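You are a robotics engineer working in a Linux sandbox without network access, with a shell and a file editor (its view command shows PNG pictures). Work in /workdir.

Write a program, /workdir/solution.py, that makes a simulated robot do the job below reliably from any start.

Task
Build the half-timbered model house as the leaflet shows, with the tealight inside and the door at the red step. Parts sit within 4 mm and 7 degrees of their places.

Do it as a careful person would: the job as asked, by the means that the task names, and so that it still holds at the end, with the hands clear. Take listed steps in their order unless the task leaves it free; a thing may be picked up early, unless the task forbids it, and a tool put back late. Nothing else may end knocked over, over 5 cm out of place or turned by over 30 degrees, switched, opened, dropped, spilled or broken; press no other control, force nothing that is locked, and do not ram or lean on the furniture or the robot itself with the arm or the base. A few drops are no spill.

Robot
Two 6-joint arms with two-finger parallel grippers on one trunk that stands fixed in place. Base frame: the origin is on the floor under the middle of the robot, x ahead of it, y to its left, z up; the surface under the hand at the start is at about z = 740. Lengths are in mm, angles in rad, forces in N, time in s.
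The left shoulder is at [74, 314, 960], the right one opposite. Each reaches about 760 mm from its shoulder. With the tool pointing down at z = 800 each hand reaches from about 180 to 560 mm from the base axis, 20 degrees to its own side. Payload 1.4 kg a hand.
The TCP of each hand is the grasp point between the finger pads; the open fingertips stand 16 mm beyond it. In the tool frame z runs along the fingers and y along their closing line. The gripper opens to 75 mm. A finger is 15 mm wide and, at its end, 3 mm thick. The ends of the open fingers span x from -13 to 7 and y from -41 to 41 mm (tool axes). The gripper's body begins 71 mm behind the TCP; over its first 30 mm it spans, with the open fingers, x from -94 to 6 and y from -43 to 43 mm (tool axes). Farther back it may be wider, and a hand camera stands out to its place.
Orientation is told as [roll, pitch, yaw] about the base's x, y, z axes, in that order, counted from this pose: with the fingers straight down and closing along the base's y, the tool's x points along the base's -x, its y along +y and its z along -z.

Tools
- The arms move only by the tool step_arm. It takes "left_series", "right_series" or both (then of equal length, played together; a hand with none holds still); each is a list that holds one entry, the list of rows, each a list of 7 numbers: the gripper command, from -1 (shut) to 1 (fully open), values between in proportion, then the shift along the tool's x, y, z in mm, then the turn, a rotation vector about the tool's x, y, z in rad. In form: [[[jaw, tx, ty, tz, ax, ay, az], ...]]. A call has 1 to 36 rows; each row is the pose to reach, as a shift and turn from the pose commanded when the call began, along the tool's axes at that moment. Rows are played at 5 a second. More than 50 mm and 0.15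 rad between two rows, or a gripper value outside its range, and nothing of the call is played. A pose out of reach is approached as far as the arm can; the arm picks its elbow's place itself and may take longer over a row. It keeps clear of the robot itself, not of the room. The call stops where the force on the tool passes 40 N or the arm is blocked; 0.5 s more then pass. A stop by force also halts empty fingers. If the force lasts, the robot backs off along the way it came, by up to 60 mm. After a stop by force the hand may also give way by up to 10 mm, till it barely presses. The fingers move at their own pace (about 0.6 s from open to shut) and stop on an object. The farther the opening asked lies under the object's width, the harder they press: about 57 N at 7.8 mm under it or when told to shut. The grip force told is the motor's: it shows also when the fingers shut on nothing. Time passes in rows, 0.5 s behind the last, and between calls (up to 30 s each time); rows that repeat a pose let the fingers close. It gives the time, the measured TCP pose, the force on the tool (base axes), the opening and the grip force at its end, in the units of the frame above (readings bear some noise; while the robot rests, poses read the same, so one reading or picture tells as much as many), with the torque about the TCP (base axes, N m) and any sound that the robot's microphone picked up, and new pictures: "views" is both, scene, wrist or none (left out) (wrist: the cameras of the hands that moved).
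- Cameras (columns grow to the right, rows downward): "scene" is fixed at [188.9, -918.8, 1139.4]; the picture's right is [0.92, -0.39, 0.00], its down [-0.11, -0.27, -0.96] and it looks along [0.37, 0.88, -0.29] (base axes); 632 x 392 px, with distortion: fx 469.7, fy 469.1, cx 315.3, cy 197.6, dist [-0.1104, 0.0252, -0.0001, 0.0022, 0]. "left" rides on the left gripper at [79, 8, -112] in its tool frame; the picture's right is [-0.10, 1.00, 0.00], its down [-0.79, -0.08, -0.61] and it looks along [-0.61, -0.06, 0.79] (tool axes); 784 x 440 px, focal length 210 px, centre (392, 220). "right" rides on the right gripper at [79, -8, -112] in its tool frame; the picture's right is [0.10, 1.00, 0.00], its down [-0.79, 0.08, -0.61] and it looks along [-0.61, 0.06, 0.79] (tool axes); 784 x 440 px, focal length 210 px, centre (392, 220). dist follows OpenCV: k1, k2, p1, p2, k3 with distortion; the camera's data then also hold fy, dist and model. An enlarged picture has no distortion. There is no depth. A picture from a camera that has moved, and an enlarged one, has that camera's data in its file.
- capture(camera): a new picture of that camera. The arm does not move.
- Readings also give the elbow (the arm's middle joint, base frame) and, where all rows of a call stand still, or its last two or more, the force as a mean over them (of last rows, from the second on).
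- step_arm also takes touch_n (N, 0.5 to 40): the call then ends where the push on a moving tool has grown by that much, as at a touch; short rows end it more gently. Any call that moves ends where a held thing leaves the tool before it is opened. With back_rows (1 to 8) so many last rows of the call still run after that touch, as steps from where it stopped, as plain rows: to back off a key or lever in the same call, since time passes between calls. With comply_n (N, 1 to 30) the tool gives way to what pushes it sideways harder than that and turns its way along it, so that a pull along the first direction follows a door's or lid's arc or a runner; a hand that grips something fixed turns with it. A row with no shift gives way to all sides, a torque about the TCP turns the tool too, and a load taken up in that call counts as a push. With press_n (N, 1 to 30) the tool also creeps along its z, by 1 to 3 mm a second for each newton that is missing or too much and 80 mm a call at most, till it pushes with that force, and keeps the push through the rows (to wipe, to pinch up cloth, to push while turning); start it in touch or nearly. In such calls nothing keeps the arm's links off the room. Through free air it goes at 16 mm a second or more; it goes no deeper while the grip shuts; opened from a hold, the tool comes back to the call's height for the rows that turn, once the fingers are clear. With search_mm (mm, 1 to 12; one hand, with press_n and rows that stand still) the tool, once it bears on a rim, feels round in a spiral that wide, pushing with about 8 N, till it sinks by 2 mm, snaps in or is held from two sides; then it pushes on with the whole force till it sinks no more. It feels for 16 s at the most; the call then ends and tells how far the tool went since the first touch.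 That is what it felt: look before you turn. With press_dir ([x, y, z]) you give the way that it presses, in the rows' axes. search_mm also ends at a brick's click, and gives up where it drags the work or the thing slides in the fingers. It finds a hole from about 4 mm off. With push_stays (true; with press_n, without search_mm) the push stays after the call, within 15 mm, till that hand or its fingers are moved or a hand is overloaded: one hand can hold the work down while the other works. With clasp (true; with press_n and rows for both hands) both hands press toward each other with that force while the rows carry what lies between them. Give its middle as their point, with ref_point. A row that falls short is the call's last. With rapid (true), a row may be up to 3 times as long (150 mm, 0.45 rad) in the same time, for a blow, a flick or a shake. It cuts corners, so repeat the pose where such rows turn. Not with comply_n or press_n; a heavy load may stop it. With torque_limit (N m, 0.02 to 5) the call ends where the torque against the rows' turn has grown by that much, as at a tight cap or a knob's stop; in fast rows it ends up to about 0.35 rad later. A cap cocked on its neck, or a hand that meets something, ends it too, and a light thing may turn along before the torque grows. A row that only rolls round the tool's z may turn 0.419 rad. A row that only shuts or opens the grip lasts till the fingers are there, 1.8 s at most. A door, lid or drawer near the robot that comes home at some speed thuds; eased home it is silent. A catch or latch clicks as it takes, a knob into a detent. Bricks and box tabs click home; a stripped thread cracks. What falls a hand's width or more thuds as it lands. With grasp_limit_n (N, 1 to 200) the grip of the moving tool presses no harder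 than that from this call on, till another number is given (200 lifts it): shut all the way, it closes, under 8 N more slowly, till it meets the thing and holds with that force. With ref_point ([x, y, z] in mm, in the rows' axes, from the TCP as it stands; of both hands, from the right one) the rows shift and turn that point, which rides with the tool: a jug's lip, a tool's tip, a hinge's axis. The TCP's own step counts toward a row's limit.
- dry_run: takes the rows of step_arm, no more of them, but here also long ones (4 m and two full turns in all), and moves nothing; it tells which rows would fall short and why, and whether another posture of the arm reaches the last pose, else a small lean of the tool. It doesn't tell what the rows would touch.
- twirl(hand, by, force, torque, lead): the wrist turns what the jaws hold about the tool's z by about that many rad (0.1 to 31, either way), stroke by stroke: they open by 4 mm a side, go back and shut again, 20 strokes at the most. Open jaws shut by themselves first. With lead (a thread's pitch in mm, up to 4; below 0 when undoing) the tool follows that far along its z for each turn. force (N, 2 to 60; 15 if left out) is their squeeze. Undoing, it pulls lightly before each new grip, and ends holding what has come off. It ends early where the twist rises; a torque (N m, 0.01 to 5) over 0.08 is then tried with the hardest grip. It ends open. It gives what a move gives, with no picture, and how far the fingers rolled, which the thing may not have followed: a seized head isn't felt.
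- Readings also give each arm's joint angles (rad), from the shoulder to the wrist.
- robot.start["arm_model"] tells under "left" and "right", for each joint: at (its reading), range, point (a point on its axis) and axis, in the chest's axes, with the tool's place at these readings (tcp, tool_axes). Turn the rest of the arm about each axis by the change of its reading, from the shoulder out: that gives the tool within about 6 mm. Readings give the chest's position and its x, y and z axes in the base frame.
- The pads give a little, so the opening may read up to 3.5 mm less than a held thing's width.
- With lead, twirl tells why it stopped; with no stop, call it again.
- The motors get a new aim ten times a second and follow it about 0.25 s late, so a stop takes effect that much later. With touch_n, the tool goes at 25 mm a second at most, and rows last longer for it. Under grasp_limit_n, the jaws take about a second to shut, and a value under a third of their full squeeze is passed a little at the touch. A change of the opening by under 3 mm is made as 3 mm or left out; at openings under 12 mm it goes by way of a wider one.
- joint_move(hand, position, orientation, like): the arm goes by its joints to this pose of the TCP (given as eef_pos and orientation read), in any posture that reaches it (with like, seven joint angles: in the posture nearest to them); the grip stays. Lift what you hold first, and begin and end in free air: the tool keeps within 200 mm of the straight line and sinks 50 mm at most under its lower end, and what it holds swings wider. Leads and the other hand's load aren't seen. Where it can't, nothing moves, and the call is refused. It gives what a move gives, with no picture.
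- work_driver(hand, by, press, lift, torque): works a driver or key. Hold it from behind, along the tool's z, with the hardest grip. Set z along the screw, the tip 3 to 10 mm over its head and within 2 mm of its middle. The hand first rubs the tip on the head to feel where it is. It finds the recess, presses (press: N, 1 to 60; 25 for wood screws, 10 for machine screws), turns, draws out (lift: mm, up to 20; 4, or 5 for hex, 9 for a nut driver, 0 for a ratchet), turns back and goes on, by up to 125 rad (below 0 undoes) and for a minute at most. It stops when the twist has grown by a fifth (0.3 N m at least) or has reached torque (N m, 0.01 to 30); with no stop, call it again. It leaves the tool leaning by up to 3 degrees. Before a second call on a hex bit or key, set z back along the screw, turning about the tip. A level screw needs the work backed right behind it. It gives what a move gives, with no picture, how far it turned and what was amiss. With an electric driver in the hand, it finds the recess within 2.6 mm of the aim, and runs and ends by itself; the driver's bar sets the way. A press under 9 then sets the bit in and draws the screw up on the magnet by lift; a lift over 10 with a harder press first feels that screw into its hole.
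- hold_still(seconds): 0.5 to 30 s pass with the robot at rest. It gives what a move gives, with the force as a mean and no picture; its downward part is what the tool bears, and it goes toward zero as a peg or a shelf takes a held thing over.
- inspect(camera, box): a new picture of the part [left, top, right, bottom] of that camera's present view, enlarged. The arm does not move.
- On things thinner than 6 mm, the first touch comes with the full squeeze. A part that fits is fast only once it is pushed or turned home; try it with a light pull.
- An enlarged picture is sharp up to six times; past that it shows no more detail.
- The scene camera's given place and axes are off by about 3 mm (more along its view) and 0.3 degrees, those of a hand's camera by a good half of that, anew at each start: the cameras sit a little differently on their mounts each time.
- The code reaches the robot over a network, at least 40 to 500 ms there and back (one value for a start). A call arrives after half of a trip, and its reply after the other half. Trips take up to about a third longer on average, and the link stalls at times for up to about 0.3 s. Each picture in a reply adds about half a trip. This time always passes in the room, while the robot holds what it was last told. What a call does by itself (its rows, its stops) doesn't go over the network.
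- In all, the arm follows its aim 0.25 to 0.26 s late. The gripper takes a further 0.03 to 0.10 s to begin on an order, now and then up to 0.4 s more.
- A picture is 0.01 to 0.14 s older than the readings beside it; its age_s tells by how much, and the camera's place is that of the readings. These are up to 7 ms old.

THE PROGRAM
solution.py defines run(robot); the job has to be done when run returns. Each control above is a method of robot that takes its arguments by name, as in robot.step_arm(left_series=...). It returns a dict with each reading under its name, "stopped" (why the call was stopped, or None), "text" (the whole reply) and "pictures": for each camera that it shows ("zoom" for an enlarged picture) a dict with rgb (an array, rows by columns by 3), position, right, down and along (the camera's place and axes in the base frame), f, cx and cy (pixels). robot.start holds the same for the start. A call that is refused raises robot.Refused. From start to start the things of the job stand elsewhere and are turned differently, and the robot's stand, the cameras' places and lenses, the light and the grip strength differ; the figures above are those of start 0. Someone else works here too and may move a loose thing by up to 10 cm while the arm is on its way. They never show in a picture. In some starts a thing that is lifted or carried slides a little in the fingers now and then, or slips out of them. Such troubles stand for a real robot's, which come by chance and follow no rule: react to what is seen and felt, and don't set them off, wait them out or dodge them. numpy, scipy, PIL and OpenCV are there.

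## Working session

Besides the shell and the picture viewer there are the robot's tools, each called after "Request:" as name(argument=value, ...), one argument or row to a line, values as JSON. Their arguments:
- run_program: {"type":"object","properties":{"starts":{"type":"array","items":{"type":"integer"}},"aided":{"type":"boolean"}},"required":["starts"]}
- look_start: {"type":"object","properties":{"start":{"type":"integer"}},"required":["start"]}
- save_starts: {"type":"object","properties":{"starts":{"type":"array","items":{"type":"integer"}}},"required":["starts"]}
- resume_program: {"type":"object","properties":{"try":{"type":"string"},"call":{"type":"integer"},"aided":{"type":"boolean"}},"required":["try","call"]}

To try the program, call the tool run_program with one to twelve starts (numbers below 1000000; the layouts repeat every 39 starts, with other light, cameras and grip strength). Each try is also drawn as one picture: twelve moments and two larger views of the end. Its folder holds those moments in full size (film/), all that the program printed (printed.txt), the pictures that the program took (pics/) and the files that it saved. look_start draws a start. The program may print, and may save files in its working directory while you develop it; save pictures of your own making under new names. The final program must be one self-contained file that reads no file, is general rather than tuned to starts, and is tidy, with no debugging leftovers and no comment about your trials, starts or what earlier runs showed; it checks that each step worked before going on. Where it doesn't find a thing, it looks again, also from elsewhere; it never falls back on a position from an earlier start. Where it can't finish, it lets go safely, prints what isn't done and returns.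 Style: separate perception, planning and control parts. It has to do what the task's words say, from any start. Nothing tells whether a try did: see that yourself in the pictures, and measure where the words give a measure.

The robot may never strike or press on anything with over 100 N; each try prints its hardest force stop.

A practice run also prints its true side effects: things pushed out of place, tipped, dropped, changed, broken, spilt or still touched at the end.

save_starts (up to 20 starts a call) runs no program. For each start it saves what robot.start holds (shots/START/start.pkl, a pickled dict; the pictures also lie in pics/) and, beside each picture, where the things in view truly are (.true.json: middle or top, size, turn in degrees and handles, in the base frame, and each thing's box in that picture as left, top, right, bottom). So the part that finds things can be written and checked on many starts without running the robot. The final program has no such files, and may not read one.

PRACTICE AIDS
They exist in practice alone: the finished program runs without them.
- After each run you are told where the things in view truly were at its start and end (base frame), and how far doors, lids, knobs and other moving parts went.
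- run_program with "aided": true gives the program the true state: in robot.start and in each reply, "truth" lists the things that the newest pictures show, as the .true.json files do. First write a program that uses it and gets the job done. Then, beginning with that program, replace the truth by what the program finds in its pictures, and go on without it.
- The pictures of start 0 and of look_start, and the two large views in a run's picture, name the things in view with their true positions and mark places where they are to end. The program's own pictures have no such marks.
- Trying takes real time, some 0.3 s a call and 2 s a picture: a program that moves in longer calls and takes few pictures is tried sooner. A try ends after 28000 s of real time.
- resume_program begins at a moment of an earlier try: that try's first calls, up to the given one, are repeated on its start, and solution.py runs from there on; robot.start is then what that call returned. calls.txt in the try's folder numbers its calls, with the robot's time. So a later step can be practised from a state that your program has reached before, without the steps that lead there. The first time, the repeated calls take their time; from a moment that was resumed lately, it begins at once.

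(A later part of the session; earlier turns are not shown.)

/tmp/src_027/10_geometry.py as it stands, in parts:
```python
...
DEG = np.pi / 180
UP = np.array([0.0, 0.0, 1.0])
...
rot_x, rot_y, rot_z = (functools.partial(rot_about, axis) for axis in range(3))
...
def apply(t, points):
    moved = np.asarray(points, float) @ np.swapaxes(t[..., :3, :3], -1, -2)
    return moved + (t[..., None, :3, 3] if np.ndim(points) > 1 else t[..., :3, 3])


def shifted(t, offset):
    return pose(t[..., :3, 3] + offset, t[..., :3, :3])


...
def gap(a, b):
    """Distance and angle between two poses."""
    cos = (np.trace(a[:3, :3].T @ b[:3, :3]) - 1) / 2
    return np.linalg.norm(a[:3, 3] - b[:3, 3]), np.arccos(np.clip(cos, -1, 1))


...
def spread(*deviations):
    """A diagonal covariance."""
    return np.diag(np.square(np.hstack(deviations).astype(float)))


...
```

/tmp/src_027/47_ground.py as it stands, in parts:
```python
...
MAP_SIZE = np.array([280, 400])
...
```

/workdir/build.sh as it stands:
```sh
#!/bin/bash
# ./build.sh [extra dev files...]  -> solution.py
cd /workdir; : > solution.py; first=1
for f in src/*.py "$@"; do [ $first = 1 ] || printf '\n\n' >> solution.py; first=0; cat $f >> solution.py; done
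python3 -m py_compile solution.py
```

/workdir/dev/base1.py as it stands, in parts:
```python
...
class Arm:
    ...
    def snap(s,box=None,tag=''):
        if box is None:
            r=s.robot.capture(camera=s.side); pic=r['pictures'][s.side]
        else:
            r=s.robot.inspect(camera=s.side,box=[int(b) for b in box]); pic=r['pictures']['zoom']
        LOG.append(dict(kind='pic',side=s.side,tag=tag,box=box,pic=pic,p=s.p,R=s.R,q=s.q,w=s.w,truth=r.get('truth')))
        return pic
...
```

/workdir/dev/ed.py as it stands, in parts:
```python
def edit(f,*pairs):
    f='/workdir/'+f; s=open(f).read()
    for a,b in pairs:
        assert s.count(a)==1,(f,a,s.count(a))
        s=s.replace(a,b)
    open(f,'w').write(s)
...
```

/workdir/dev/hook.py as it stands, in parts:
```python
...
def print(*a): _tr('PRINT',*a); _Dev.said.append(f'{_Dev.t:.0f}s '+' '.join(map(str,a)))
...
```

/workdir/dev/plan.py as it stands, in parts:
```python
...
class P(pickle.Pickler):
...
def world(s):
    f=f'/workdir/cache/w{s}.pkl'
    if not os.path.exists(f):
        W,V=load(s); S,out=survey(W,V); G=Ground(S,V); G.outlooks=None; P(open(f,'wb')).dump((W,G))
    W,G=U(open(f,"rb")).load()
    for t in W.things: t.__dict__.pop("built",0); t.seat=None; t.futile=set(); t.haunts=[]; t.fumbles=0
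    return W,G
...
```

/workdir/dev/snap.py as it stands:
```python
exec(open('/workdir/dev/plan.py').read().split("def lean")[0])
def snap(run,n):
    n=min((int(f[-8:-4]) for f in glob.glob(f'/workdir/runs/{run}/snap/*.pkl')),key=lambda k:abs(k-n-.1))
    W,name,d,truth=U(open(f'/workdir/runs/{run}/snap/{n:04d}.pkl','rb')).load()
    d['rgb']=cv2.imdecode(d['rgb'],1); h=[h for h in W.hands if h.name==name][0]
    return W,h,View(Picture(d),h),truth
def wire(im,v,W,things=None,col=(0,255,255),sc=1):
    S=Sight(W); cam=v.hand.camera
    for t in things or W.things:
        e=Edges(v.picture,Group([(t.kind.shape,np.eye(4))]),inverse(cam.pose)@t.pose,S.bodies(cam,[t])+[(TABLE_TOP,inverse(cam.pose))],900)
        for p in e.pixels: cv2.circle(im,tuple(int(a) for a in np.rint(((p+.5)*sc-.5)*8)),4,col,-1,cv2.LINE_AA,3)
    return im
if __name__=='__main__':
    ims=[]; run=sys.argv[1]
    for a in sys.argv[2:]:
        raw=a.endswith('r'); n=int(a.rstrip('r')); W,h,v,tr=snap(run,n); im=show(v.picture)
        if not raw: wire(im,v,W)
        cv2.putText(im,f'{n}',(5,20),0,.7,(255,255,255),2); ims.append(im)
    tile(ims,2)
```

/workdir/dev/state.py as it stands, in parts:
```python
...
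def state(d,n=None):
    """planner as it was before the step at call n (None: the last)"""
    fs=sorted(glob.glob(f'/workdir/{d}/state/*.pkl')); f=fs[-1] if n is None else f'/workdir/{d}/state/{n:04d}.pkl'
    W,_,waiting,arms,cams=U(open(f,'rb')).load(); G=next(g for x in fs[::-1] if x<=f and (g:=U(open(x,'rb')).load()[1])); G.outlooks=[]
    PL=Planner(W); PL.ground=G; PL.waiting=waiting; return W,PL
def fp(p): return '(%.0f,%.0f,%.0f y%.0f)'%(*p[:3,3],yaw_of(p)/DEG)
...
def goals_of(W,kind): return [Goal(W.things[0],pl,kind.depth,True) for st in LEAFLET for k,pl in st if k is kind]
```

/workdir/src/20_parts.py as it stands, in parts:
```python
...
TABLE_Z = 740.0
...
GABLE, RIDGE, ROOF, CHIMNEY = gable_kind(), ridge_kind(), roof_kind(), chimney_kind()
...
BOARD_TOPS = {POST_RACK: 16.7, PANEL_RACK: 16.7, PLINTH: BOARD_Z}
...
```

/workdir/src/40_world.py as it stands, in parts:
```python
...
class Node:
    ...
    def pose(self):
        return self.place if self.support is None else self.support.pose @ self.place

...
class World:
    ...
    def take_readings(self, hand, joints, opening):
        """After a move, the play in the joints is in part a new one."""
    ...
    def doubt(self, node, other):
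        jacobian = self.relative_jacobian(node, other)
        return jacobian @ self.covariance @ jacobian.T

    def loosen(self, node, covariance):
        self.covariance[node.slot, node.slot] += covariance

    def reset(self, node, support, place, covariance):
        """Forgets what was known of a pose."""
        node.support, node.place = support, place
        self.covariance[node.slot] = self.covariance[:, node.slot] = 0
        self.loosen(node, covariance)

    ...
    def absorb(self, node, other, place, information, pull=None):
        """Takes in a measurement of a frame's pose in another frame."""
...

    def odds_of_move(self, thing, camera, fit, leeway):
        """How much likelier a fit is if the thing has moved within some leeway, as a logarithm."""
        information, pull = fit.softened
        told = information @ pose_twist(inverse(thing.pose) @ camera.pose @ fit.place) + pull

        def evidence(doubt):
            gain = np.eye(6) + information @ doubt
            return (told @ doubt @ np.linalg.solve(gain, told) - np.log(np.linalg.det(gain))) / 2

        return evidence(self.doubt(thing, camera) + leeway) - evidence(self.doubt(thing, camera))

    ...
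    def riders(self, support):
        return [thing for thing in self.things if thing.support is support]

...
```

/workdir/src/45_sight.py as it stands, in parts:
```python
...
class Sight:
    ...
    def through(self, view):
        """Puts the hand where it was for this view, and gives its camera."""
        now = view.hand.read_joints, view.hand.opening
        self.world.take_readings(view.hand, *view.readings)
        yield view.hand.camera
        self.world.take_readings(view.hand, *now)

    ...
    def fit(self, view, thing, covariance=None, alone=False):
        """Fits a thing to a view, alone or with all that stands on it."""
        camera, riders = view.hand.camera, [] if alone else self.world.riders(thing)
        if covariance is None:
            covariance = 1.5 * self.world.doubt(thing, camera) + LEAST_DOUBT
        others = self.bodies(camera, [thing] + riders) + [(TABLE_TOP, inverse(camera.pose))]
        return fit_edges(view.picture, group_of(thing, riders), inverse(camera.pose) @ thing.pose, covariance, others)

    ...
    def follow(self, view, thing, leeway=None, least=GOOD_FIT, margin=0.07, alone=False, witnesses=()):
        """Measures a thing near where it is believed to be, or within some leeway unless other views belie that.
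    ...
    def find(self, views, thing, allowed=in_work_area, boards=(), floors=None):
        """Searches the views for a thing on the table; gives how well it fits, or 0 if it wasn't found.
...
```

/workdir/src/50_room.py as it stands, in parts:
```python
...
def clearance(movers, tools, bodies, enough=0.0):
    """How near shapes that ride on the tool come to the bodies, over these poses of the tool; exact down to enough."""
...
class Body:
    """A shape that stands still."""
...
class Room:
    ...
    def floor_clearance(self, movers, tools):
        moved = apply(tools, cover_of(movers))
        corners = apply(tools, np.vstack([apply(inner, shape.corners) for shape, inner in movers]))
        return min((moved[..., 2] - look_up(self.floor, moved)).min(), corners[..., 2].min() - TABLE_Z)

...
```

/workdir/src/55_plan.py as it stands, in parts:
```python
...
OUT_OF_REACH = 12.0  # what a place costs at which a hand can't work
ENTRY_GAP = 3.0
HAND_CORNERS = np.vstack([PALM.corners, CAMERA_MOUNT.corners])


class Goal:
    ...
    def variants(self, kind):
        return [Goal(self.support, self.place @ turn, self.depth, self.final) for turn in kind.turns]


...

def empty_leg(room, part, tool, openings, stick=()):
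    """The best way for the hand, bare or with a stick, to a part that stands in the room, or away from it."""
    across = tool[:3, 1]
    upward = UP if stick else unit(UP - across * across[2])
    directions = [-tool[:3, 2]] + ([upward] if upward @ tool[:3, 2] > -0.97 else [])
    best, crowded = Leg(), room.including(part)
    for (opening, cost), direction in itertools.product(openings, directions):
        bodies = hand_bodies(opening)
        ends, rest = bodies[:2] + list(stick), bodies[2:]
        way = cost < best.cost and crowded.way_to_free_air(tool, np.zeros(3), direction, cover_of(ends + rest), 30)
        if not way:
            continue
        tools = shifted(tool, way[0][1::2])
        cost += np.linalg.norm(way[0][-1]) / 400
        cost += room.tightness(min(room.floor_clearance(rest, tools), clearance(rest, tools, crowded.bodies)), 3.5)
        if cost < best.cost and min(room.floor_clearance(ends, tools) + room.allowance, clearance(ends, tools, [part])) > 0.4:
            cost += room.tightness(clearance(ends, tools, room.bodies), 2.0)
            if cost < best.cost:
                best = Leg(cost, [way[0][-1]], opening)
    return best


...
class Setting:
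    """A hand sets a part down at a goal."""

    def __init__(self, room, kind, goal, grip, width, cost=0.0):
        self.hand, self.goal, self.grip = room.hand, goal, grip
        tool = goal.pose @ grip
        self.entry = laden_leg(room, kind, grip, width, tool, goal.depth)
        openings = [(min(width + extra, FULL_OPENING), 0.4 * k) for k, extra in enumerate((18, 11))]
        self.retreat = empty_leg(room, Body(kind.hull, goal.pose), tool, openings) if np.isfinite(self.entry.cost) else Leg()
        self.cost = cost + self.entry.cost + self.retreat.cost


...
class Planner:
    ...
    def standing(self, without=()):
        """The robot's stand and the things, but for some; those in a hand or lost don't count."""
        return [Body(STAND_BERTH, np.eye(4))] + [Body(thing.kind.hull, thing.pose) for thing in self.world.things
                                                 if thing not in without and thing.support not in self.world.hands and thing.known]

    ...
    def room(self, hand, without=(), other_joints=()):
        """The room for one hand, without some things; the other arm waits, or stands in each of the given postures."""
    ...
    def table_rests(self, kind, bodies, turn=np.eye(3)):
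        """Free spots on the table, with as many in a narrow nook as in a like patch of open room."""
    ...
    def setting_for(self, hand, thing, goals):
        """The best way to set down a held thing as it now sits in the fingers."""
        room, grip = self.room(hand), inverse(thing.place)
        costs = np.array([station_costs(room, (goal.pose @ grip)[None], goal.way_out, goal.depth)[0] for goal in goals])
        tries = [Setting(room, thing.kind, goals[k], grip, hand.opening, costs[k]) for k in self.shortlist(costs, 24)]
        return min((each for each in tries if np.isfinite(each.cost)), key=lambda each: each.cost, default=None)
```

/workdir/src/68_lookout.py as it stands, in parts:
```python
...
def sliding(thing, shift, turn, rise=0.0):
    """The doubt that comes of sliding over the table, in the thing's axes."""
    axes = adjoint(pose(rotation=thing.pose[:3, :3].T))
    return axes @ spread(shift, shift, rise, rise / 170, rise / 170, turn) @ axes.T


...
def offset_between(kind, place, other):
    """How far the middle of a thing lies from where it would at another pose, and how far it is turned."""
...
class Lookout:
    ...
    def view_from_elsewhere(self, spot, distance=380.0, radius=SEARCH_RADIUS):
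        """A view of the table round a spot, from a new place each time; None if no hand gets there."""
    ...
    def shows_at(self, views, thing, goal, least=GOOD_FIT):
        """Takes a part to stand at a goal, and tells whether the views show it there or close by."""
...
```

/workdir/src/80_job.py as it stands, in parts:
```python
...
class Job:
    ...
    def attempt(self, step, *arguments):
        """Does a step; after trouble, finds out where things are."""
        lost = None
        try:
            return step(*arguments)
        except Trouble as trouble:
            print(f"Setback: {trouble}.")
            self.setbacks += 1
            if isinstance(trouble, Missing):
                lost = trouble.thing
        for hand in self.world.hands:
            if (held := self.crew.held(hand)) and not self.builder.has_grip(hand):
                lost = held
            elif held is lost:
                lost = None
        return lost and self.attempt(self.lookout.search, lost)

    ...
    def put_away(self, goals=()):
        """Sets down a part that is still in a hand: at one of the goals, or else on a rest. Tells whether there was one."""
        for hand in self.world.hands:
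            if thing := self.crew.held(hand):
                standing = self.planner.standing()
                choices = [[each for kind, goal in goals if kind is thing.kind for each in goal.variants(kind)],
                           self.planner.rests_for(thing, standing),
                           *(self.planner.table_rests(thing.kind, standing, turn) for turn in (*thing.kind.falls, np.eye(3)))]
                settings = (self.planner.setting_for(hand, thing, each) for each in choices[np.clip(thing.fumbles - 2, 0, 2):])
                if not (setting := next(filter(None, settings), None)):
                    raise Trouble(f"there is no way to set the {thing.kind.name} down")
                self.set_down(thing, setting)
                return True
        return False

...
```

View /workdir/v/m.png

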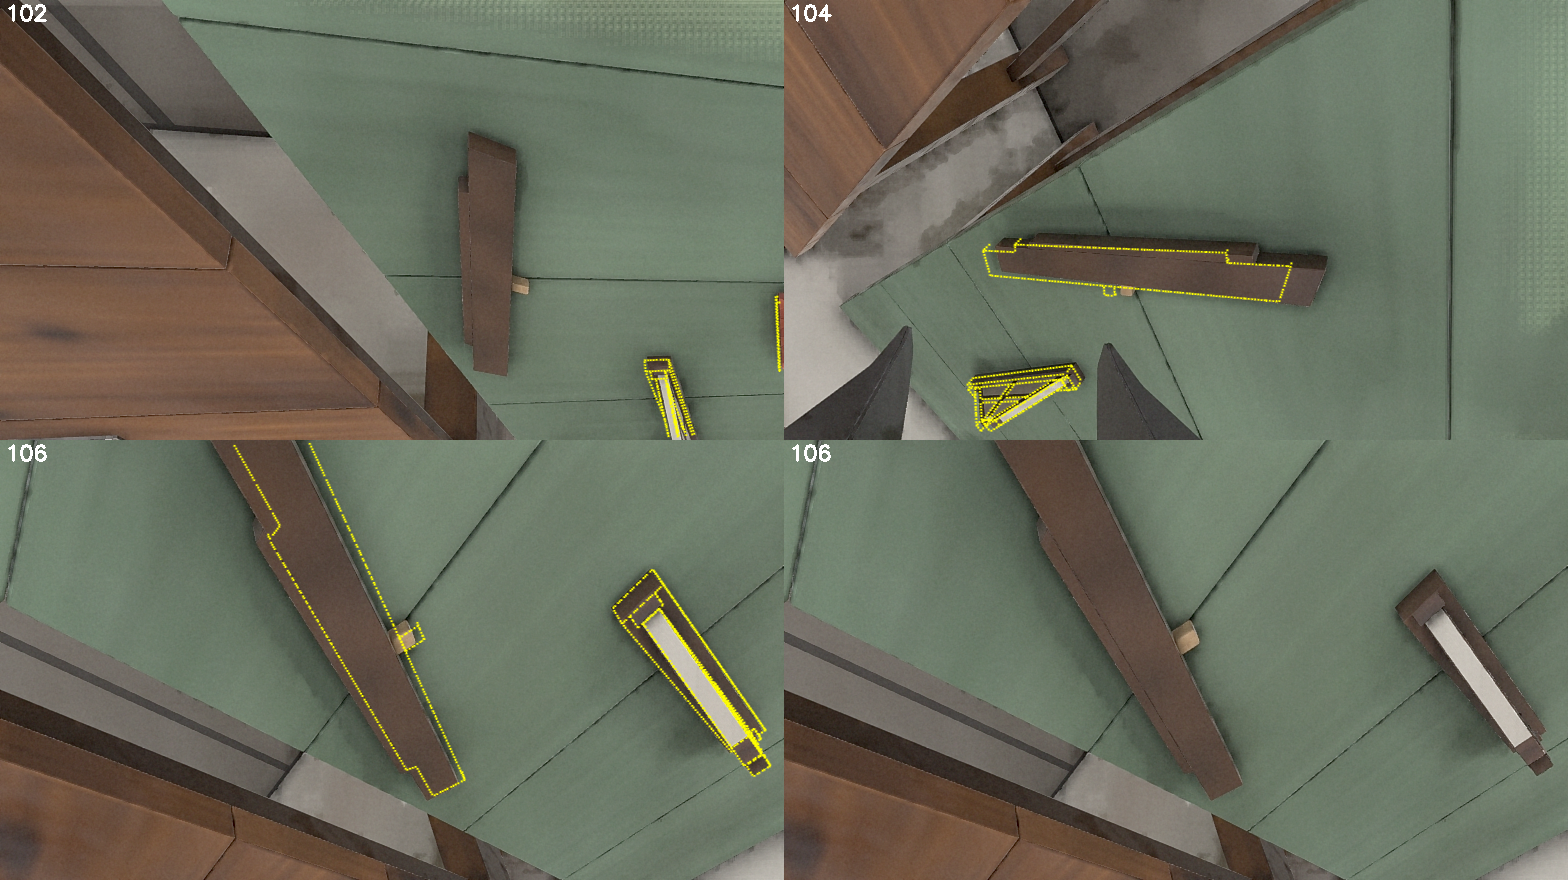

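```bash
cd /workdir && cat > /tmp/a2.py <<'EOF'
exec(open('/workdir/dev/state.py').read())
for n in (97,98,101,102,104,106):
    try: W,h,v,tr=snap('028_start195',n)
    except Exception as e: print(n,'-'); continue
    t=next(t for t in W.things if t.kind is RIDGE)
    print(n,h.name,fp(t.pose),t.pose[2,:3].round(2),'cam',h.camera.pose[:3,3].round(), 'sd',(np.sqrt(np.diag(W.doubt(t,None)))*[1,1,1,57,57,57]).round(1))
    if n>=102:
        S=Sight(W)
        for place in [pose((555,-505,747),rot_z(158*DEG)@rot_x(np.pi/2))]:
            W.reset(t,None,place,sliding(t,0,0)); W.loosen(t,sliding(t,4,3*DEG,.3))
            with S.through(v) as cam:
                f=S.fit(v,t); P=cam.pose@f.place; print('   from the laid pose: q%.2f n%d'%(f.quality,f.count),fp(P),P[2,:3].round(2))
EOF
python3 /tmp/a2.py; sed -n 1,217p src/30_vision.py | sed -n '60,217p'
```

```text
97 right (553,-502,770 y158) [-0.    1.    0.01] cam [ 412. -446.  877.] sd [2.2 2.6 2.9 0.6 0.7 1.1]
98 left (0,0,-5000 y0) [0. 0. 1.] cam [ 175.  381. 1050.] sd [150.  150.    0.3   0.1   0.1  57. ]
101 left (0,0,-5000 y0) [0. 0. 1.] cam [ 175.  381. 1050.] sd [150.  150.    0.3   0.1   0.1  57. ]
102 right (0,0,-5000 y0) [0. 0. 1.] cam [ 183. -339. 1134.] sd [150.  150.    0.3   0.1   0.1  57. ]
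   from the laid pose: q0.82 n205 (559,-503,740 y157) [-0.01  1.    0.01]
104 right (567,-507,741 y156) [-0.04  1.    0.01] cam [ 434. -588.  963.] sd [3.9 2.4 4.1 1.7 0.4 0.5]
   from the laid pose: q0.87 n276 (552,-505,745 y157) [-0.    1.   -0.03]
106 right (564,-503,739 y156) [-0.02  1.   -0.  ] cam [ 414. -401.  985.] sd [2.1 1.6 3.3 0.6 0.4 0.3]
   from the laid pose: q0.73 n326 (559,-506,743 y157) [-0.02  1.    0.01]
    def __init__(self, picture, group, place, others, count=500):
        rows = group.outline
        sight = rows[:, :3] - inverse(place)[:3, 3]
        left, right = (sight * rows[:, 6:9]).sum(1) < 0, (sight * rows[:, 9:12]).sum(1) < 0
        sharp = (rows[:, 6:9] * rows[:, 9:12]).sum(1) < 0.85
        points = apply(place, rows[:, :3])
        keep = np.where(sharp, left | right, left ^ right) & (points[:, 2] > 25)
        keep &= picture.shows(picture.project(points))
        rows, points = rows[keep], points[keep]
        pixels = picture.project(points)
        along = picture.project(points + rows[:, 3:6] @ place[:3, :3].T * 0.1) - pixels
        lengths = np.linalg.norm(along, axis=1) * 10 * rows[:, 12]
        self.pitch = max(3.0, lengths.sum() / (2 * count))
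        keep = np.diff(np.floor(np.r_[0, np.cumsum(lengths)] / self.pitch)) > 0
        rows, points, pixels, along = rows[keep], points[keep], pixels[keep], unit(along[keep])
        normals = np.c_[-along[:, 1], along[:, 0]]

        beside = np.vstack([pixels, pixels - 1.5 * normals, pixels + 1.5 * normals])
        depth, colour = cast_scene(group.posed(place) + others, picture.rays(beside))
        depth, colour = depth.reshape(3, -1), colour.reshape(3, -1)
        before, after = (points[:, 2] / depth[1:] - 1) * picture.f
        printed = (colour[1] != colour[2]) & (np.abs(after - before) < 12)  # a print at a grazing angle tells nothing
        keep = (depth[0] > points[:, 2] - 0.4) & (printed | (np.abs(before + after) > 0.3))
        keep &= (colour[1:] != HAND).all(0)

        self.picture = picture
        self.rows, self.pixels, self.normals = rows[keep], pixels[keep], normals[keep]
        self.colours = colour[1:, keep]
        self.contrast = LOG_COLOURS[self.colours[1]] - LOG_COLOURS[self.colours[0]]
        self.contrast[(self.colours == UNKNOWN).any(0)] = 0
        points = points[keep]
        self.gradient = picture.f / points[:, 2:] * np.c_[
            self.normals, -(self.normals * points[:, :2]).sum(1) / points[:, 2]] @ place[:3, :3]
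        self.jacobian = np.c_[self.gradient, np.cross(self.rows[:, :3], self.gradient)]
        self.jacobian[:, 5] *= not group.round_about_z
        self.trust = np.clip(np.linalg.norm(self.contrast, axis=1) / 0.6, 0.35, 1.0)

    def evidence(self, reach, near=False):
        """How much the picture looks like each edge, from -reach to reach pixels across it."""
        steps = np.arange(-reach - 2, reach + 3)
        line = self.pixels[:, None] + steps[:, None] * self.normals[:, None]
        along = np.c_[self.normals[:, 1], -self.normals[:, 0]][:, None]
        profile = sum(sample(self.picture.light, line + k * along) for k in (-2.4, -1.2, 0, 1.2, 2.4))
        # A logarithm draws an edge toward its dark side, so an edge that is near gets one fixed scale.
        profile = profile / profile[:, reach - 2:reach + 7].mean(1, keepdims=True) if near else np.log(profile)
        change = profile[:, 2:] - profile[:, :-2]
        change = (change[:, :-2] + 2 * change[:, 1:-1] + change[:, 2:]) / 3

        # Shade changes brightness but not hue, so the two are judged apart.
        bright = change.mean(2)
        hue = change - bright[..., None]
        want_bright = self.contrast.mean(1)
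        want_hue = self.contrast - want_bright[:, None]
        hue_size = np.linalg.norm(want_hue, axis=1)[:, None]
        hue_match = np.einsum("nkc,nc->nk", hue, unit(want_hue))
        sure = np.clip(np.abs(want_bright) / 0.6, 0, 1)[:, None]
        signed = bright * np.where(want_bright < 0, -1, 1)[:, None]
        strength = np.maximum(signed, -signed * (1 - sure))
        by_hue = np.clip(hue_size / 0.25, 0, 1)
        strength = np.maximum(strength * (1 - 0.6 * by_hue) + 2.5 * by_hue * hue_match, 0)
        strength *= self.picture.shows(line[:, 2:-2], 1)
        return strength


def find_peaks(strength, most=4):
    """The strongest local maxima of each row: sub-pixel offsets from its middle, and merits."""
    a, b, c = strength[:, :-2], strength[:, 1:-1], strength[:, 2:]
    height = np.where((b > a) & (b >= c), b, 0)
    order = np.argsort(-height, axis=1)[:, :most]
    a, b, c, height = (np.take_along_axis(v, order, 1) for v in (a, b, c, height))
    offset = order + 1 - strength.shape[1] // 2 + 0.5 * (a - c) / np.minimum(a - 2 * b + c, -1e-6)
    merit = height ** 2 / (height ** 2 + 0.07 ** 2) * np.sqrt(height / (height[:, :1] + 1e-6))
    return np.where(height > 0, offset, 1e3), merit


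def search_twist(edges, covariance, mean, rng):
    """The small motion that lays the most edges on the picture's, by a narrowing random search."""
    root = np.linalg.cholesky(covariance + 1e-12 * np.eye(6))
    sway = np.linalg.norm(edges.jacobian @ root, axis=1)
    reach = int(np.clip(3 * np.percentile(sway, 90) + 4, 6, 90))
    strength = edges.evidence(reach)
    crest = strength >= cv2.dilate(strength, np.ones((1, 5), np.uint8))
    merit = np.where(crest, strength ** 2 / (strength ** 2 + 0.1 ** 2), 0) * edges.trust[:, None]
    pick = np.arange(0, len(merit), max(1, len(merit) // 220))
    merit, effect, start = merit[pick], edges.jacobian[pick] @ root, edges.jacobian[pick] @ mean
    sizes, axes = np.linalg.eigh(effect.T @ effect / len(pick))
    steps = np.arange(merit.shape[1])
    tries = rng.normal(size=(2500, 6)) * 1.15
    tries[0] = 0
    blur = max(1.2, np.median(sway) / 3.5)
    while True:
        field = np.zeros((len(merit), len(steps) + 2))
        for k in range(-int(2.5 * blur), int(2.5 * blur) + 1):
            moved = merit[:, np.clip(steps + k, 0, len(steps) - 1)]
            field[:, 1:-1] = np.maximum(field[:, 1:-1], moved * np.exp(-0.5 * (k / blur) ** 2))
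        for _ in range(2):
            at = np.clip(np.rint(tries @ effect.T + start).astype(int) + reach + 1, 0, len(steps) + 1)
            score = field[np.arange(len(pick)), at].mean(1) - 0.004 * (tries ** 2).sum(1)
            best = tries[np.argsort(-score)[:60]]
            jitter = np.minimum(0.6 * blur / np.sqrt(np.maximum(sizes, 1e-9)), 0.45)
            tries = np.vstack([best, np.repeat(best, 14, 0) + rng.normal(size=(840, 6)) * jitter @ axes.T])
        if blur <= 1.2:
            return mean + root @ best[0]
        blur = max(1.2, blur / 1.8)


class Fit:
    """A shape's pose in the camera's frame, with what the edges alone tell of it."""

    def __init__(self, place, edges=None, information=None, pull=None, quality=0.0):
        self.place, self.edges, self.quality = place, edges, quality
        self.information, self.pull = information, pull  # for a twist in the shape's frame
        self.count = 0 if edges is None else len(edges.pixels)

    @property
    def softened(self):
        """Its information and pull, no surer than the floors allow about the middle of what was seen."""
        middle = self.edges.rows[:, :3].mean(0)
        lever, ray = adjoint(pose(middle)), np.r_[RANGE_FLOOR * (middle - inverse(self.place)[:3, 3]), 0, 0, 0]
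        soften = np.linalg.inv(np.eye(6) + self.information @ lever @ (FIT_FLOOR + np.outer(ray, ray)) @ lever.T)
        return soften @ self.information, soften @ self.pull


def fit_edges(picture, group, guess, covariance, others, start=None):
    """Refines a guessed pose in the camera's frame, where the others may hide parts of the group."""
    rng = np.random.default_rng(0)
    prior = np.linalg.inv(covariance + np.diag([1e-6] * 3 + [1e-10] * 3))
    place = guess if start is None else start

    for stage in range(2 if start is None else 0):
        edges = Edges(picture, group, place, others)
        if len(edges.pixels) < 12:
            return Fit(guess)
        room = covariance
        if stage:
            room = np.linalg.inv(prior + edges.jacobian.T @ edges.jacobian / len(edges.pixels) / 12)
        place = place @ twist_pose(search_twist(edges, room, np.zeros(6), rng))

    for widths in ((2.5, 1.8, 1.3), (1.3, 1.0, 0.8), (0.8, 0.8, 0.8)):
        edges = Edges(picture, group, place, others)
        if len(edges.pixels) < 12:
            return Fit(guess)
        offsets, merits = find_peaks(edges.evidence(7, True))
        drift = pose_twist(inverse(guess) @ place)
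        twist = np.zeros(6)
        for width in widths:
            miss = offsets - (edges.jacobian @ twist)[:, None]
            odds = merits * np.exp(-0.5 * (miss / width) ** 2)
            share = odds / (odds.sum(1, keepdims=True) + 0.12)
            weight = edges.trust * min(1.0, edges.pitch / 12) / max(0.5, width * 0.6) ** 2
            information = edges.jacobian.T @ (edges.jacobian * (weight * share.sum(1))[:, None])
            pull = edges.jacobian.T @ (weight * (share * offsets).sum(1))
            twist = np.linalg.solve(information + prior, pull - prior @ drift)
        place = place @ twist_pose(twist)
    edges.miss, edges.match = (share * miss).sum(1) / (share.sum(1) + 1e-9), share.sum(1)
    edges.found = (merits * np.exp(-0.5 * (miss / 1.2) ** 2)).max(1)
    quality = float(edges.found @ edges.trust / edges.trust.sum())
    return Fit(place, edges, information, pull - information @ twist, quality)
```

```bash
cd /workdir && grep -n "TIGHT_ALLOWANCE\|empty_leg(\|Setting(" src/*.py && python3 - <<'EOF'
exec(open('/workdir/dev/ed.py').read())
edit('src/55_plan.py',
("ENTRY_GAP = 3.0\n","ENTRY_GAP = 3.0\nFINGER_GAP, HELD_FINGER_GAP = 0.4, -1.5  # a measured grip may seem to reach into the part\n"),
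("def empty_leg(room, part, tool, openings, stick=()):","def empty_leg(room, part, tool, openings, stick=(), least=FINGER_GAP):"),
("min(room.floor_clearance(ends, tools) + room.allowance, clearance(ends, tools, [part])) > 0.4:","min(room.floor_clearance(ends, tools) + room.allowance, clearance(ends, tools, [part], least)) > least:"),
("def __init__(self, room, kind, goal, grip, width, cost=0.0):","def __init__(self, room, kind, goal, grip, width, cost=0.0, least=FINGER_GAP):"),
("empty_leg(room, Body(kind.hull, goal.pose), tool, openings) if np.isfinite","empty_leg(room, Body(kind.hull, goal.pose), tool, openings, (), least) if np.isfinite"),
("tries = [Setting(room, thing.kind, goals[k], grip, hand.opening, costs[k]) for k","tries = [Setting(room, thing.kind, goals[k], grip, hand.opening, costs[k], HELD_FINGER_GAP) for k"))
edit('src/80_job.py',
("for turn in (*thing.kind.falls, np.eye(3)))]","for turn in (*thing.kind.falls, np.eye(3), thing.pose[:3, :3]))]"),
("""        for hand in self.world.hands:
            self.attempt(self.crew.step_aside, hand)""","""        for hand in self.world.hands * 2:
            self.attempt(self.crew.step_aside, hand)"""))
edit('src/40_world.py',
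("    def odds_of_move(self","""    def rest_on_table(self, thing):
        \"\"\"Takes in that a thing touches the table, if its lowest corner seems to lie near it or under it.\"\"\"
        up, corners = thing.pose[2, :3], thing.kind.hull.corners
        lowest = corners[(corners @ up).argmin()]
        height = apply(thing.pose, lowest)[2] - TABLE_Z
        if height < 6:
            row = np.r_[up, np.cross(lowest, up)] / 0.7
            self.absorb(thing, None, shifted(thing.pose, -height * UP), np.outer(row, row))

    def odds_of_move(self"""))
edit('src/68_lookout.py',
("""        for _ in range(2):
            view = self.view_from_elsewhere(middle, 200 + size, 40 + size)
            there = view and self.sight.follow(view, thing, spread([5] * 3, [7 * DEG] * 3))
            if there is False:
                return False
""","""        self.world.rest_on_table(thing)
        for _ in range(2):
            view = self.view_from_elsewhere(middle, 200 + size, 40 + size)
            there = view and self.sight.follow(view, thing, spread([5] * 3, [7 * DEG] * 3))
            if there is False:
                return False
            self.world.rest_on_table(thing)
"""))
EOF
./build.sh; cat /tmp/t74.py; cat > /tmp/a3.py <<'EOF'
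exec(open('/workdir/dev/state.py').read())
def redo(run,kind,first,close,spot,fix):
    W,h,v,tr=snap(run,first); S=Sight(W); t=[t for t in W.things if t.kind is kind and not t.known][0]
    boards=[e for e in W.things if e.kind in BOARD_TOPS]; floors=np.full(MAP_SIZE,TABLE_Z)
    q=S.find([v],t,lambda p:(np.linalg.norm(p[:,:2]-spot,axis=1)<160)&(p[:,2]<TABLE_Z+5),boards,floors); out=['q%.2f'%q,fp(t.pose)]
    if fix: W.rest_on_table(t); out.append(fp(t.pose))
    for n in close:
        W2,h2,v2,_=snap(run,n); hh=next(x for x in W.hands if x.name==h2.name); W.take_readings(hh,*v2.readings); v2.hand=hh
        out.append(S.follow(v2,t,spread([5]*3,[7*DEG]*3)))
        if fix: W.rest_on_table(t)
        out.append(fp(t.pose))
    print(run,fix,*out,t.pose[2,:3].round(2))
for fix in (0,1):
    redo('028_start195',RIDGE,102,(104,106),(555,-505),fix)
    redo('028_start195',GABLE,38,(41,43),(410,615),fix)
EOF
grep -E " c(3[7-9]|4[0-3]) " runs/028_start195/trace.txt | cut -c1-110; python3 /tmp/a3.py
```

```text
src/55_plan.py:123:def empty_leg(room, part, tool, openings, stick=()):
src/55_plan.py:175:        self.approach = empty_leg(room, Body(kind.hull, place), tool,
src/55_plan.py:189:        self.retreat = empty_leg(room, Body(kind.hull, goal.pose), tool, openings) if np.isfinite(self.entry.cost) else Leg()
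src/55_plan.py:253:            self.checked[turn, number] = Setting(self.room, self.kind, self.goals[turn], self.grips.tools[number],
src/55_plan.py:442:        tries = [Setting(room, thing.kind, goals[k], grip, hand.opening, costs[k]) for k in self.shortlist(costs, 24)]
src/56_shove.py:12:TIGHT_ALLOWANCE = 2.5
src/56_shove.py:120:            legs = [empty_leg(room, Body(thing.kind.hull, places[k]), apart[k], [(0.0, 0.0)], pusher.stick) for k in (0, -1)]
src/58_move.py:16:        self.approach = empty_leg(planner.room_beside(self.hand, thing, self.held_out, picking.width), part, tool, [(width + 26, 0.0)])
src/58_move.py:17:        self.retreat = empty_leg(planner.room_beside(picking.hand, thing, tool, width), part, self.held_out, [(picking.width + 20, 0.0)])
src/58_move.py:53:    for allowance in (0.0, TIGHT_ALLOWANCE):
exec(open('/workdir/dev/state.py').read())
run=sys.argv[1]; name=sys.argv[2]; spot=np.array(eval(sys.argv[3]),float)
for n in map(int,sys.argv[4:]):
    W,h,v,tr=snap(run,n); S=Sight(W); PL=Planner(W)
    ts=[t for t in W.things if t.kind.name==name and not t.built]; t=min(ts,key=lambda t:np.linalg.norm(t.pose[:2,3]-spot)*t.known)
    W.reset(t,None,UNSEEN,ON_TABLE)
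    boards=[e for e in W.things if e.kind in BOARD_TOPS]
    floors=Room(None,np.full(MAP_SIZE,TABLE_Z),[b for b in PL.standing([t]) if b.high[2]<TABLE_Z+55]).heights; wide=cv2.dilate(floors,disc(20))
    al=lambda p:(np.linalg.norm(p[:,:2]-spot,axis=1)<160)&in_work_area(p)&(look_up(wide,p)>p[:,2]-5)
    t0=time.time(); q=S.find([v],t,al,boards,floors)
    print(n,'q%.2f'%q,fp(t.pose),t.pose[2,:3],'%.1fs'%(time.time()-t0))
  86.2 c37    travel left 3 [278 326 975] w 75.0
  86.2 c37  SEARCH gable (410,615,751 y-106)
  86.2 c38    view left zoom 1.7
  86.2 c39    view right zoom 3.6
  86.2 c39      fit gable q0.87 n661 [-1.1 0.5 0.9][0.7 -0.2 -0.8] wide 
  86.2 c39      fit gable q0.79 n206 [3.9 5.4 0.6][0.5 -0.5 1.0]  
  91.1 c40    travel left 2 [338 550 934] w 75.0
  91.1 c41    view left zoom 2.5
  91.1 c41      fit gable q0.86 n725 [-1.6 -1.7 -3.0][0.3 0.3 -0.0]  
  91.1 c41      fit gable q0.86 n725 [-1.6 -1.7 -3.0][0.3 0.3 -0.0] wide 
  95.3 c42    travel left 2 [398 474 920] w 75.0
  95.3 c43    view left zoom 2.1
  95.3 c43      fit gable q0.80 n703 [2.0 0.2 -0.0][-0.0 0.5 -0.3]  
  95.3 c43      fit gable q0.81 n697 [2.3 0.1 -0.4][-0.4 1.3 -0.8] wide 
  95.3 c43  FOUND gable (410,613,751 y-106) up [-1.0 -0.0 -0.1]
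  95.3 c43  TAKE gable left (410,613,751 y-106) cost 3.2 lean 5 slack 0 grip [-12.7 -45.0 6.0] cpu 27
028_start195 0 q0.86 (567,-507,741 y156) True (564,-503,739 y156) True (561,-506,739 y156) [-0.02  1.    0.  ]
028_start195 0 q0.87 (409,613,752 y-106) True (409,614,752 y-106) True (409,614,752 y-106) [-1.   -0.01 -0.1 ]
028_start195 1 q0.86 (567,-507,741 y156) (565,-505,749 y156) True (555,-506,749 y156) True (556,-506,749 y156) [-0.02  1.   -0.03]
028_start195 1 q0.87 (409,613,752 y-106) (409,613,752 y-106) True (409,614,752 y-106) True (409,614,752 y-106) [-1.   -0.01 -0.1 ]
```

```bash
cd /workdir && cat > /tmp/a1.py <<'EOF'
exec(open('/workdir/dev/state.py').read())
for d,n in (('runs/028_start196',29),('runs/028_start197',28),('runs/028_start201',96)):
    W,PL=state(d,n)
    for h in W.hands:
        for t in W.riders(h):
            k=t.kind; out=[]
            for turn in (*k.falls,np.eye(3),t.pose[:3,:3]):
                s=PL.setting_for(h,t,PL.table_rests(k,PL.standing(),turn)); out.append(s and round(s.cost,1))
            print(d,h.name,k.name,out)
def conf(run,a,b):
    W,h,v,_=snap(run,a); W2,h2,v2,_=snap(run,b); v.hand=next(x for x in W2.hands if x.name==h.name)
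    return W2,[v,v2]
for run,a,b,name in (('027_start218',534,535,'brick panel'),('027_start206',620,621,'roof half')):
    for veto in (False,True):
        W,views=conf(run,a,b); L=Lookout.__new__(Lookout); L.world=W; L.sight=Sight(W)
        if not veto: L.sight.belies=lambda *a:False
        t=[t for t in W.things if t.kind.name==name and t.support is W.things[0] and not t.built][0]
        g=min((v for g in goals_of(W,t.kind) for v in g.variants(t.kind)),key=lambda g:gap(g.pose,t.pose)[0]+100*gap(g.pose,t.pose)[1])
        r=L.shows_at(views,t,g); d,an=offset_between(t.kind,t.pose,g.pose); print(run,'veto',veto,r,'%.1f mm %.1f deg'%(d,an/DEG))
EOF
python3 /tmp/a1.py; grep -E "stands .* mm" runs/027_start2*/trace.txt | cut -c1-150
```

```text
runs/028_start196 left gable [np.float64(0.1), None, np.float64(0.1)]
runs/028_start197 left gable [np.float64(0.1), None, np.float64(0.1)]
runs/028_start201 left ridge beam [np.float64(0.1), None, np.float64(0.1)]
027_start218 veto False True 10.7 mm 3.6 deg
027_start218 veto True True 0.8 mm 0.9 deg
027_start206 veto False True 4.3 mm 1.9 deg
027_start206 veto True True 4.3 mm 1.9 deg
runs/027_start206/trace.txt:1030.4 c621 PRINT Setback: the roof half stands 4.3 mm and 2 degrees off.
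runs/027_start211/trace.txt:1090.5 c664 PRINT Setback: the roof half stands 3.8 mm and 1 degrees off.
runs/027_start218/trace.txt: 976.9 c535 PRINT Setback: the brick panel stands 10.7 mm and 4 degrees off.
```

```bash
cd /workdir && (timeout 560 python3 dev/mock.py 12 g8m2=drop > /tmp/m1.txt 2>&1 & timeout 560 python3 dev/mock.py 8 g15m2=drop > /tmp/m2.txt 2>&1; wait); tail -n 3 /tmp/m1.txt /tmp/m2.txt | cut -c1-400; rm -rf /tmp/src_029; cp -r src /tmp/src_029; ./build.sh dev/hook.py; df -h /workdir | tail -n 1
```

```text
==> /tmp/m1.txt <==
built 8 t 771 pics 159 cpu 191 it was. | 700s plaster panel isn't where it was. | 720s plaster panel isn't where it was. | 739s plaster panel isn't where it was. | 760s plaster panel isn't where it was. | 771s Not built in: plaster panel, brick panel, brick panel, window panel, door panel, timber frame, gable, gable, ridge beam, roof half, roof half, chimney.
truly on plinth: 8

==> /tmp/m2.txt <==
built 20 t 1125 pics 215 cpu 271 844s right arm stopped: the held thing left the tool. | 1125s The house is built.
truly on plinth: 20
/dev/vda        252G   26G   56G  32% /
```

```bash
cd /workdir && grep -E "SHOVE|TAKE|SET|PRINT|SEARCH|FOUND|STOPPED|DONE|jaw" mock/12/trace.txt | cut -c1-150 | awk '$1>440' | head -n 40
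```

```text
 447.5 c268   jaw 38 -> 38.0 grip None
 449.3 c271 DONE wall post [0.0 0.0 0.0][0.1 -0.0 -0.2]
 449.3 c271 TAKE plaster panel left (454,312,744 y-93) cost 0.3 lean 20 slack 0 grip [0.0 0.0 62.0] cpu 117
 466.5 c279   jaw 0 -> 4.5 grip None
 468.3 c280 SET plaster panel (295,-11,764 y-179) cost 0.3 lean 20 
 472.3 c281 STOPPED the held thing left the tool
 472.3 c281 PRINT Setback: the left arm stopped: the held thing left the tool.
 472.3 c281 SEARCH plaster panel (295,-12,887 y-179)
 485.9 c289 FOUND plaster panel (271,-73,743 y1) up [0.0 1.0 -0.0]
 485.9 c289 TAKE plaster panel left (449,204,744 y-93) cost 0.3 lean 20 slack 0 grip [0.0 0.0 62.0] cpu 124
 499.3 c296   jaw 0 -> 4.5 grip None
 501.1 c297 SET plaster panel (370,-10,764 y1) cost 0.3 lean 20 
 538.3 c318   jaw 24 -> 24.0 grip None
 540.1 c321 DONE plaster panel [0.1 0.4 -0.0][0.3 -0.1 -0.1]
 540.1 c321 TAKE plaster panel right (271,-73,743 y1) cost 5.1 lean 45 slack 0 grip [0.0 8.5 44.0] cpu 137
 554.1 c328   jaw 0 -> 60.3 grip None
 555.9 c329 SET plaster panel (359,-381,740 y-14) cost 0.3 lean 45 REST
 568.1 c335   jaw 75 -> 75.0 grip None
 569.7 c336 DONE plaster panel [1.3 -2.1 0.0][0.0 0.0 0.3]
 569.7 c336 TAKE plaster panel right (359,-384,740 y-14) cost 0.2 lean 20 slack 0 grip [0.0 0.0 62.0] cpu 139
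 581.1 c342   jaw 0 -> 0 grip None
 582.3 c343   jaw 30 -> 30.0 grip None
 584.1 c344 PRINT Setback: the plaster panel isn't where it was.
 584.1 c344 SEARCH plaster panel (360,-382,740 y-14)
 591.1 c350 FOUND plaster panel (360,-381,740 y-14) up [0.0 -0.0 1.0]
 591.1 c350 TAKE plaster panel right (360,-381,740 y-14) cost 0.3 lean 0 slack 0 grip [-8.0 0.0 62.0] cpu 143
 600.1 c356   jaw 0 -> 0 grip None
 601.3 c357   jaw 30 -> 30.0 grip None
 603.1 c358 PRINT Setback: the plaster panel isn't where it was.
 603.1 c358 SEARCH plaster panel (360,-381,740 y-14)
 609.1 c364 FOUND plaster panel (360,-381,740 y166) up [-0.0 0.0 1.0]
 609.1 c364 TAKE plaster panel right (360,-381,740 y166) cost 2.2 lean 20 slack 0 grip [0.0 0.0 62.0] cpu 147
 618.1 c370   jaw 0 -> 0 grip None
 619.3 c371   jaw 30 -> 30.0 grip None
 621.1 c372 PRINT Setback: the plaster panel isn't where it was.
 621.1 c372 SEARCH plaster panel (360,-381,740 y166)
 627.7 c378 FOUND plaster panel (360,-381,740 y166) up [-0.0 0.0 1.0]
 627.7 c378 TAKE plaster panel right (360,-381,740 y166) cost 2.3 lean 0 slack 0 grip [8.0 0.0 62.0] cpu 151
 636.7 c384   jaw 0 -> 0 grip None
 637.9 c385   jaw 30 -> 30.0 grip None
```

```bash
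cd /workdir && ./build.sh dev/hook.py && diff -r src /tmp/src_029 && echo same && grep -c handtest solution.py; grep -c "_lay_flat" solution.py; ls runs | tail -n 3
```

```text
same
0
0
028_start196
028_start197
028_start201
```

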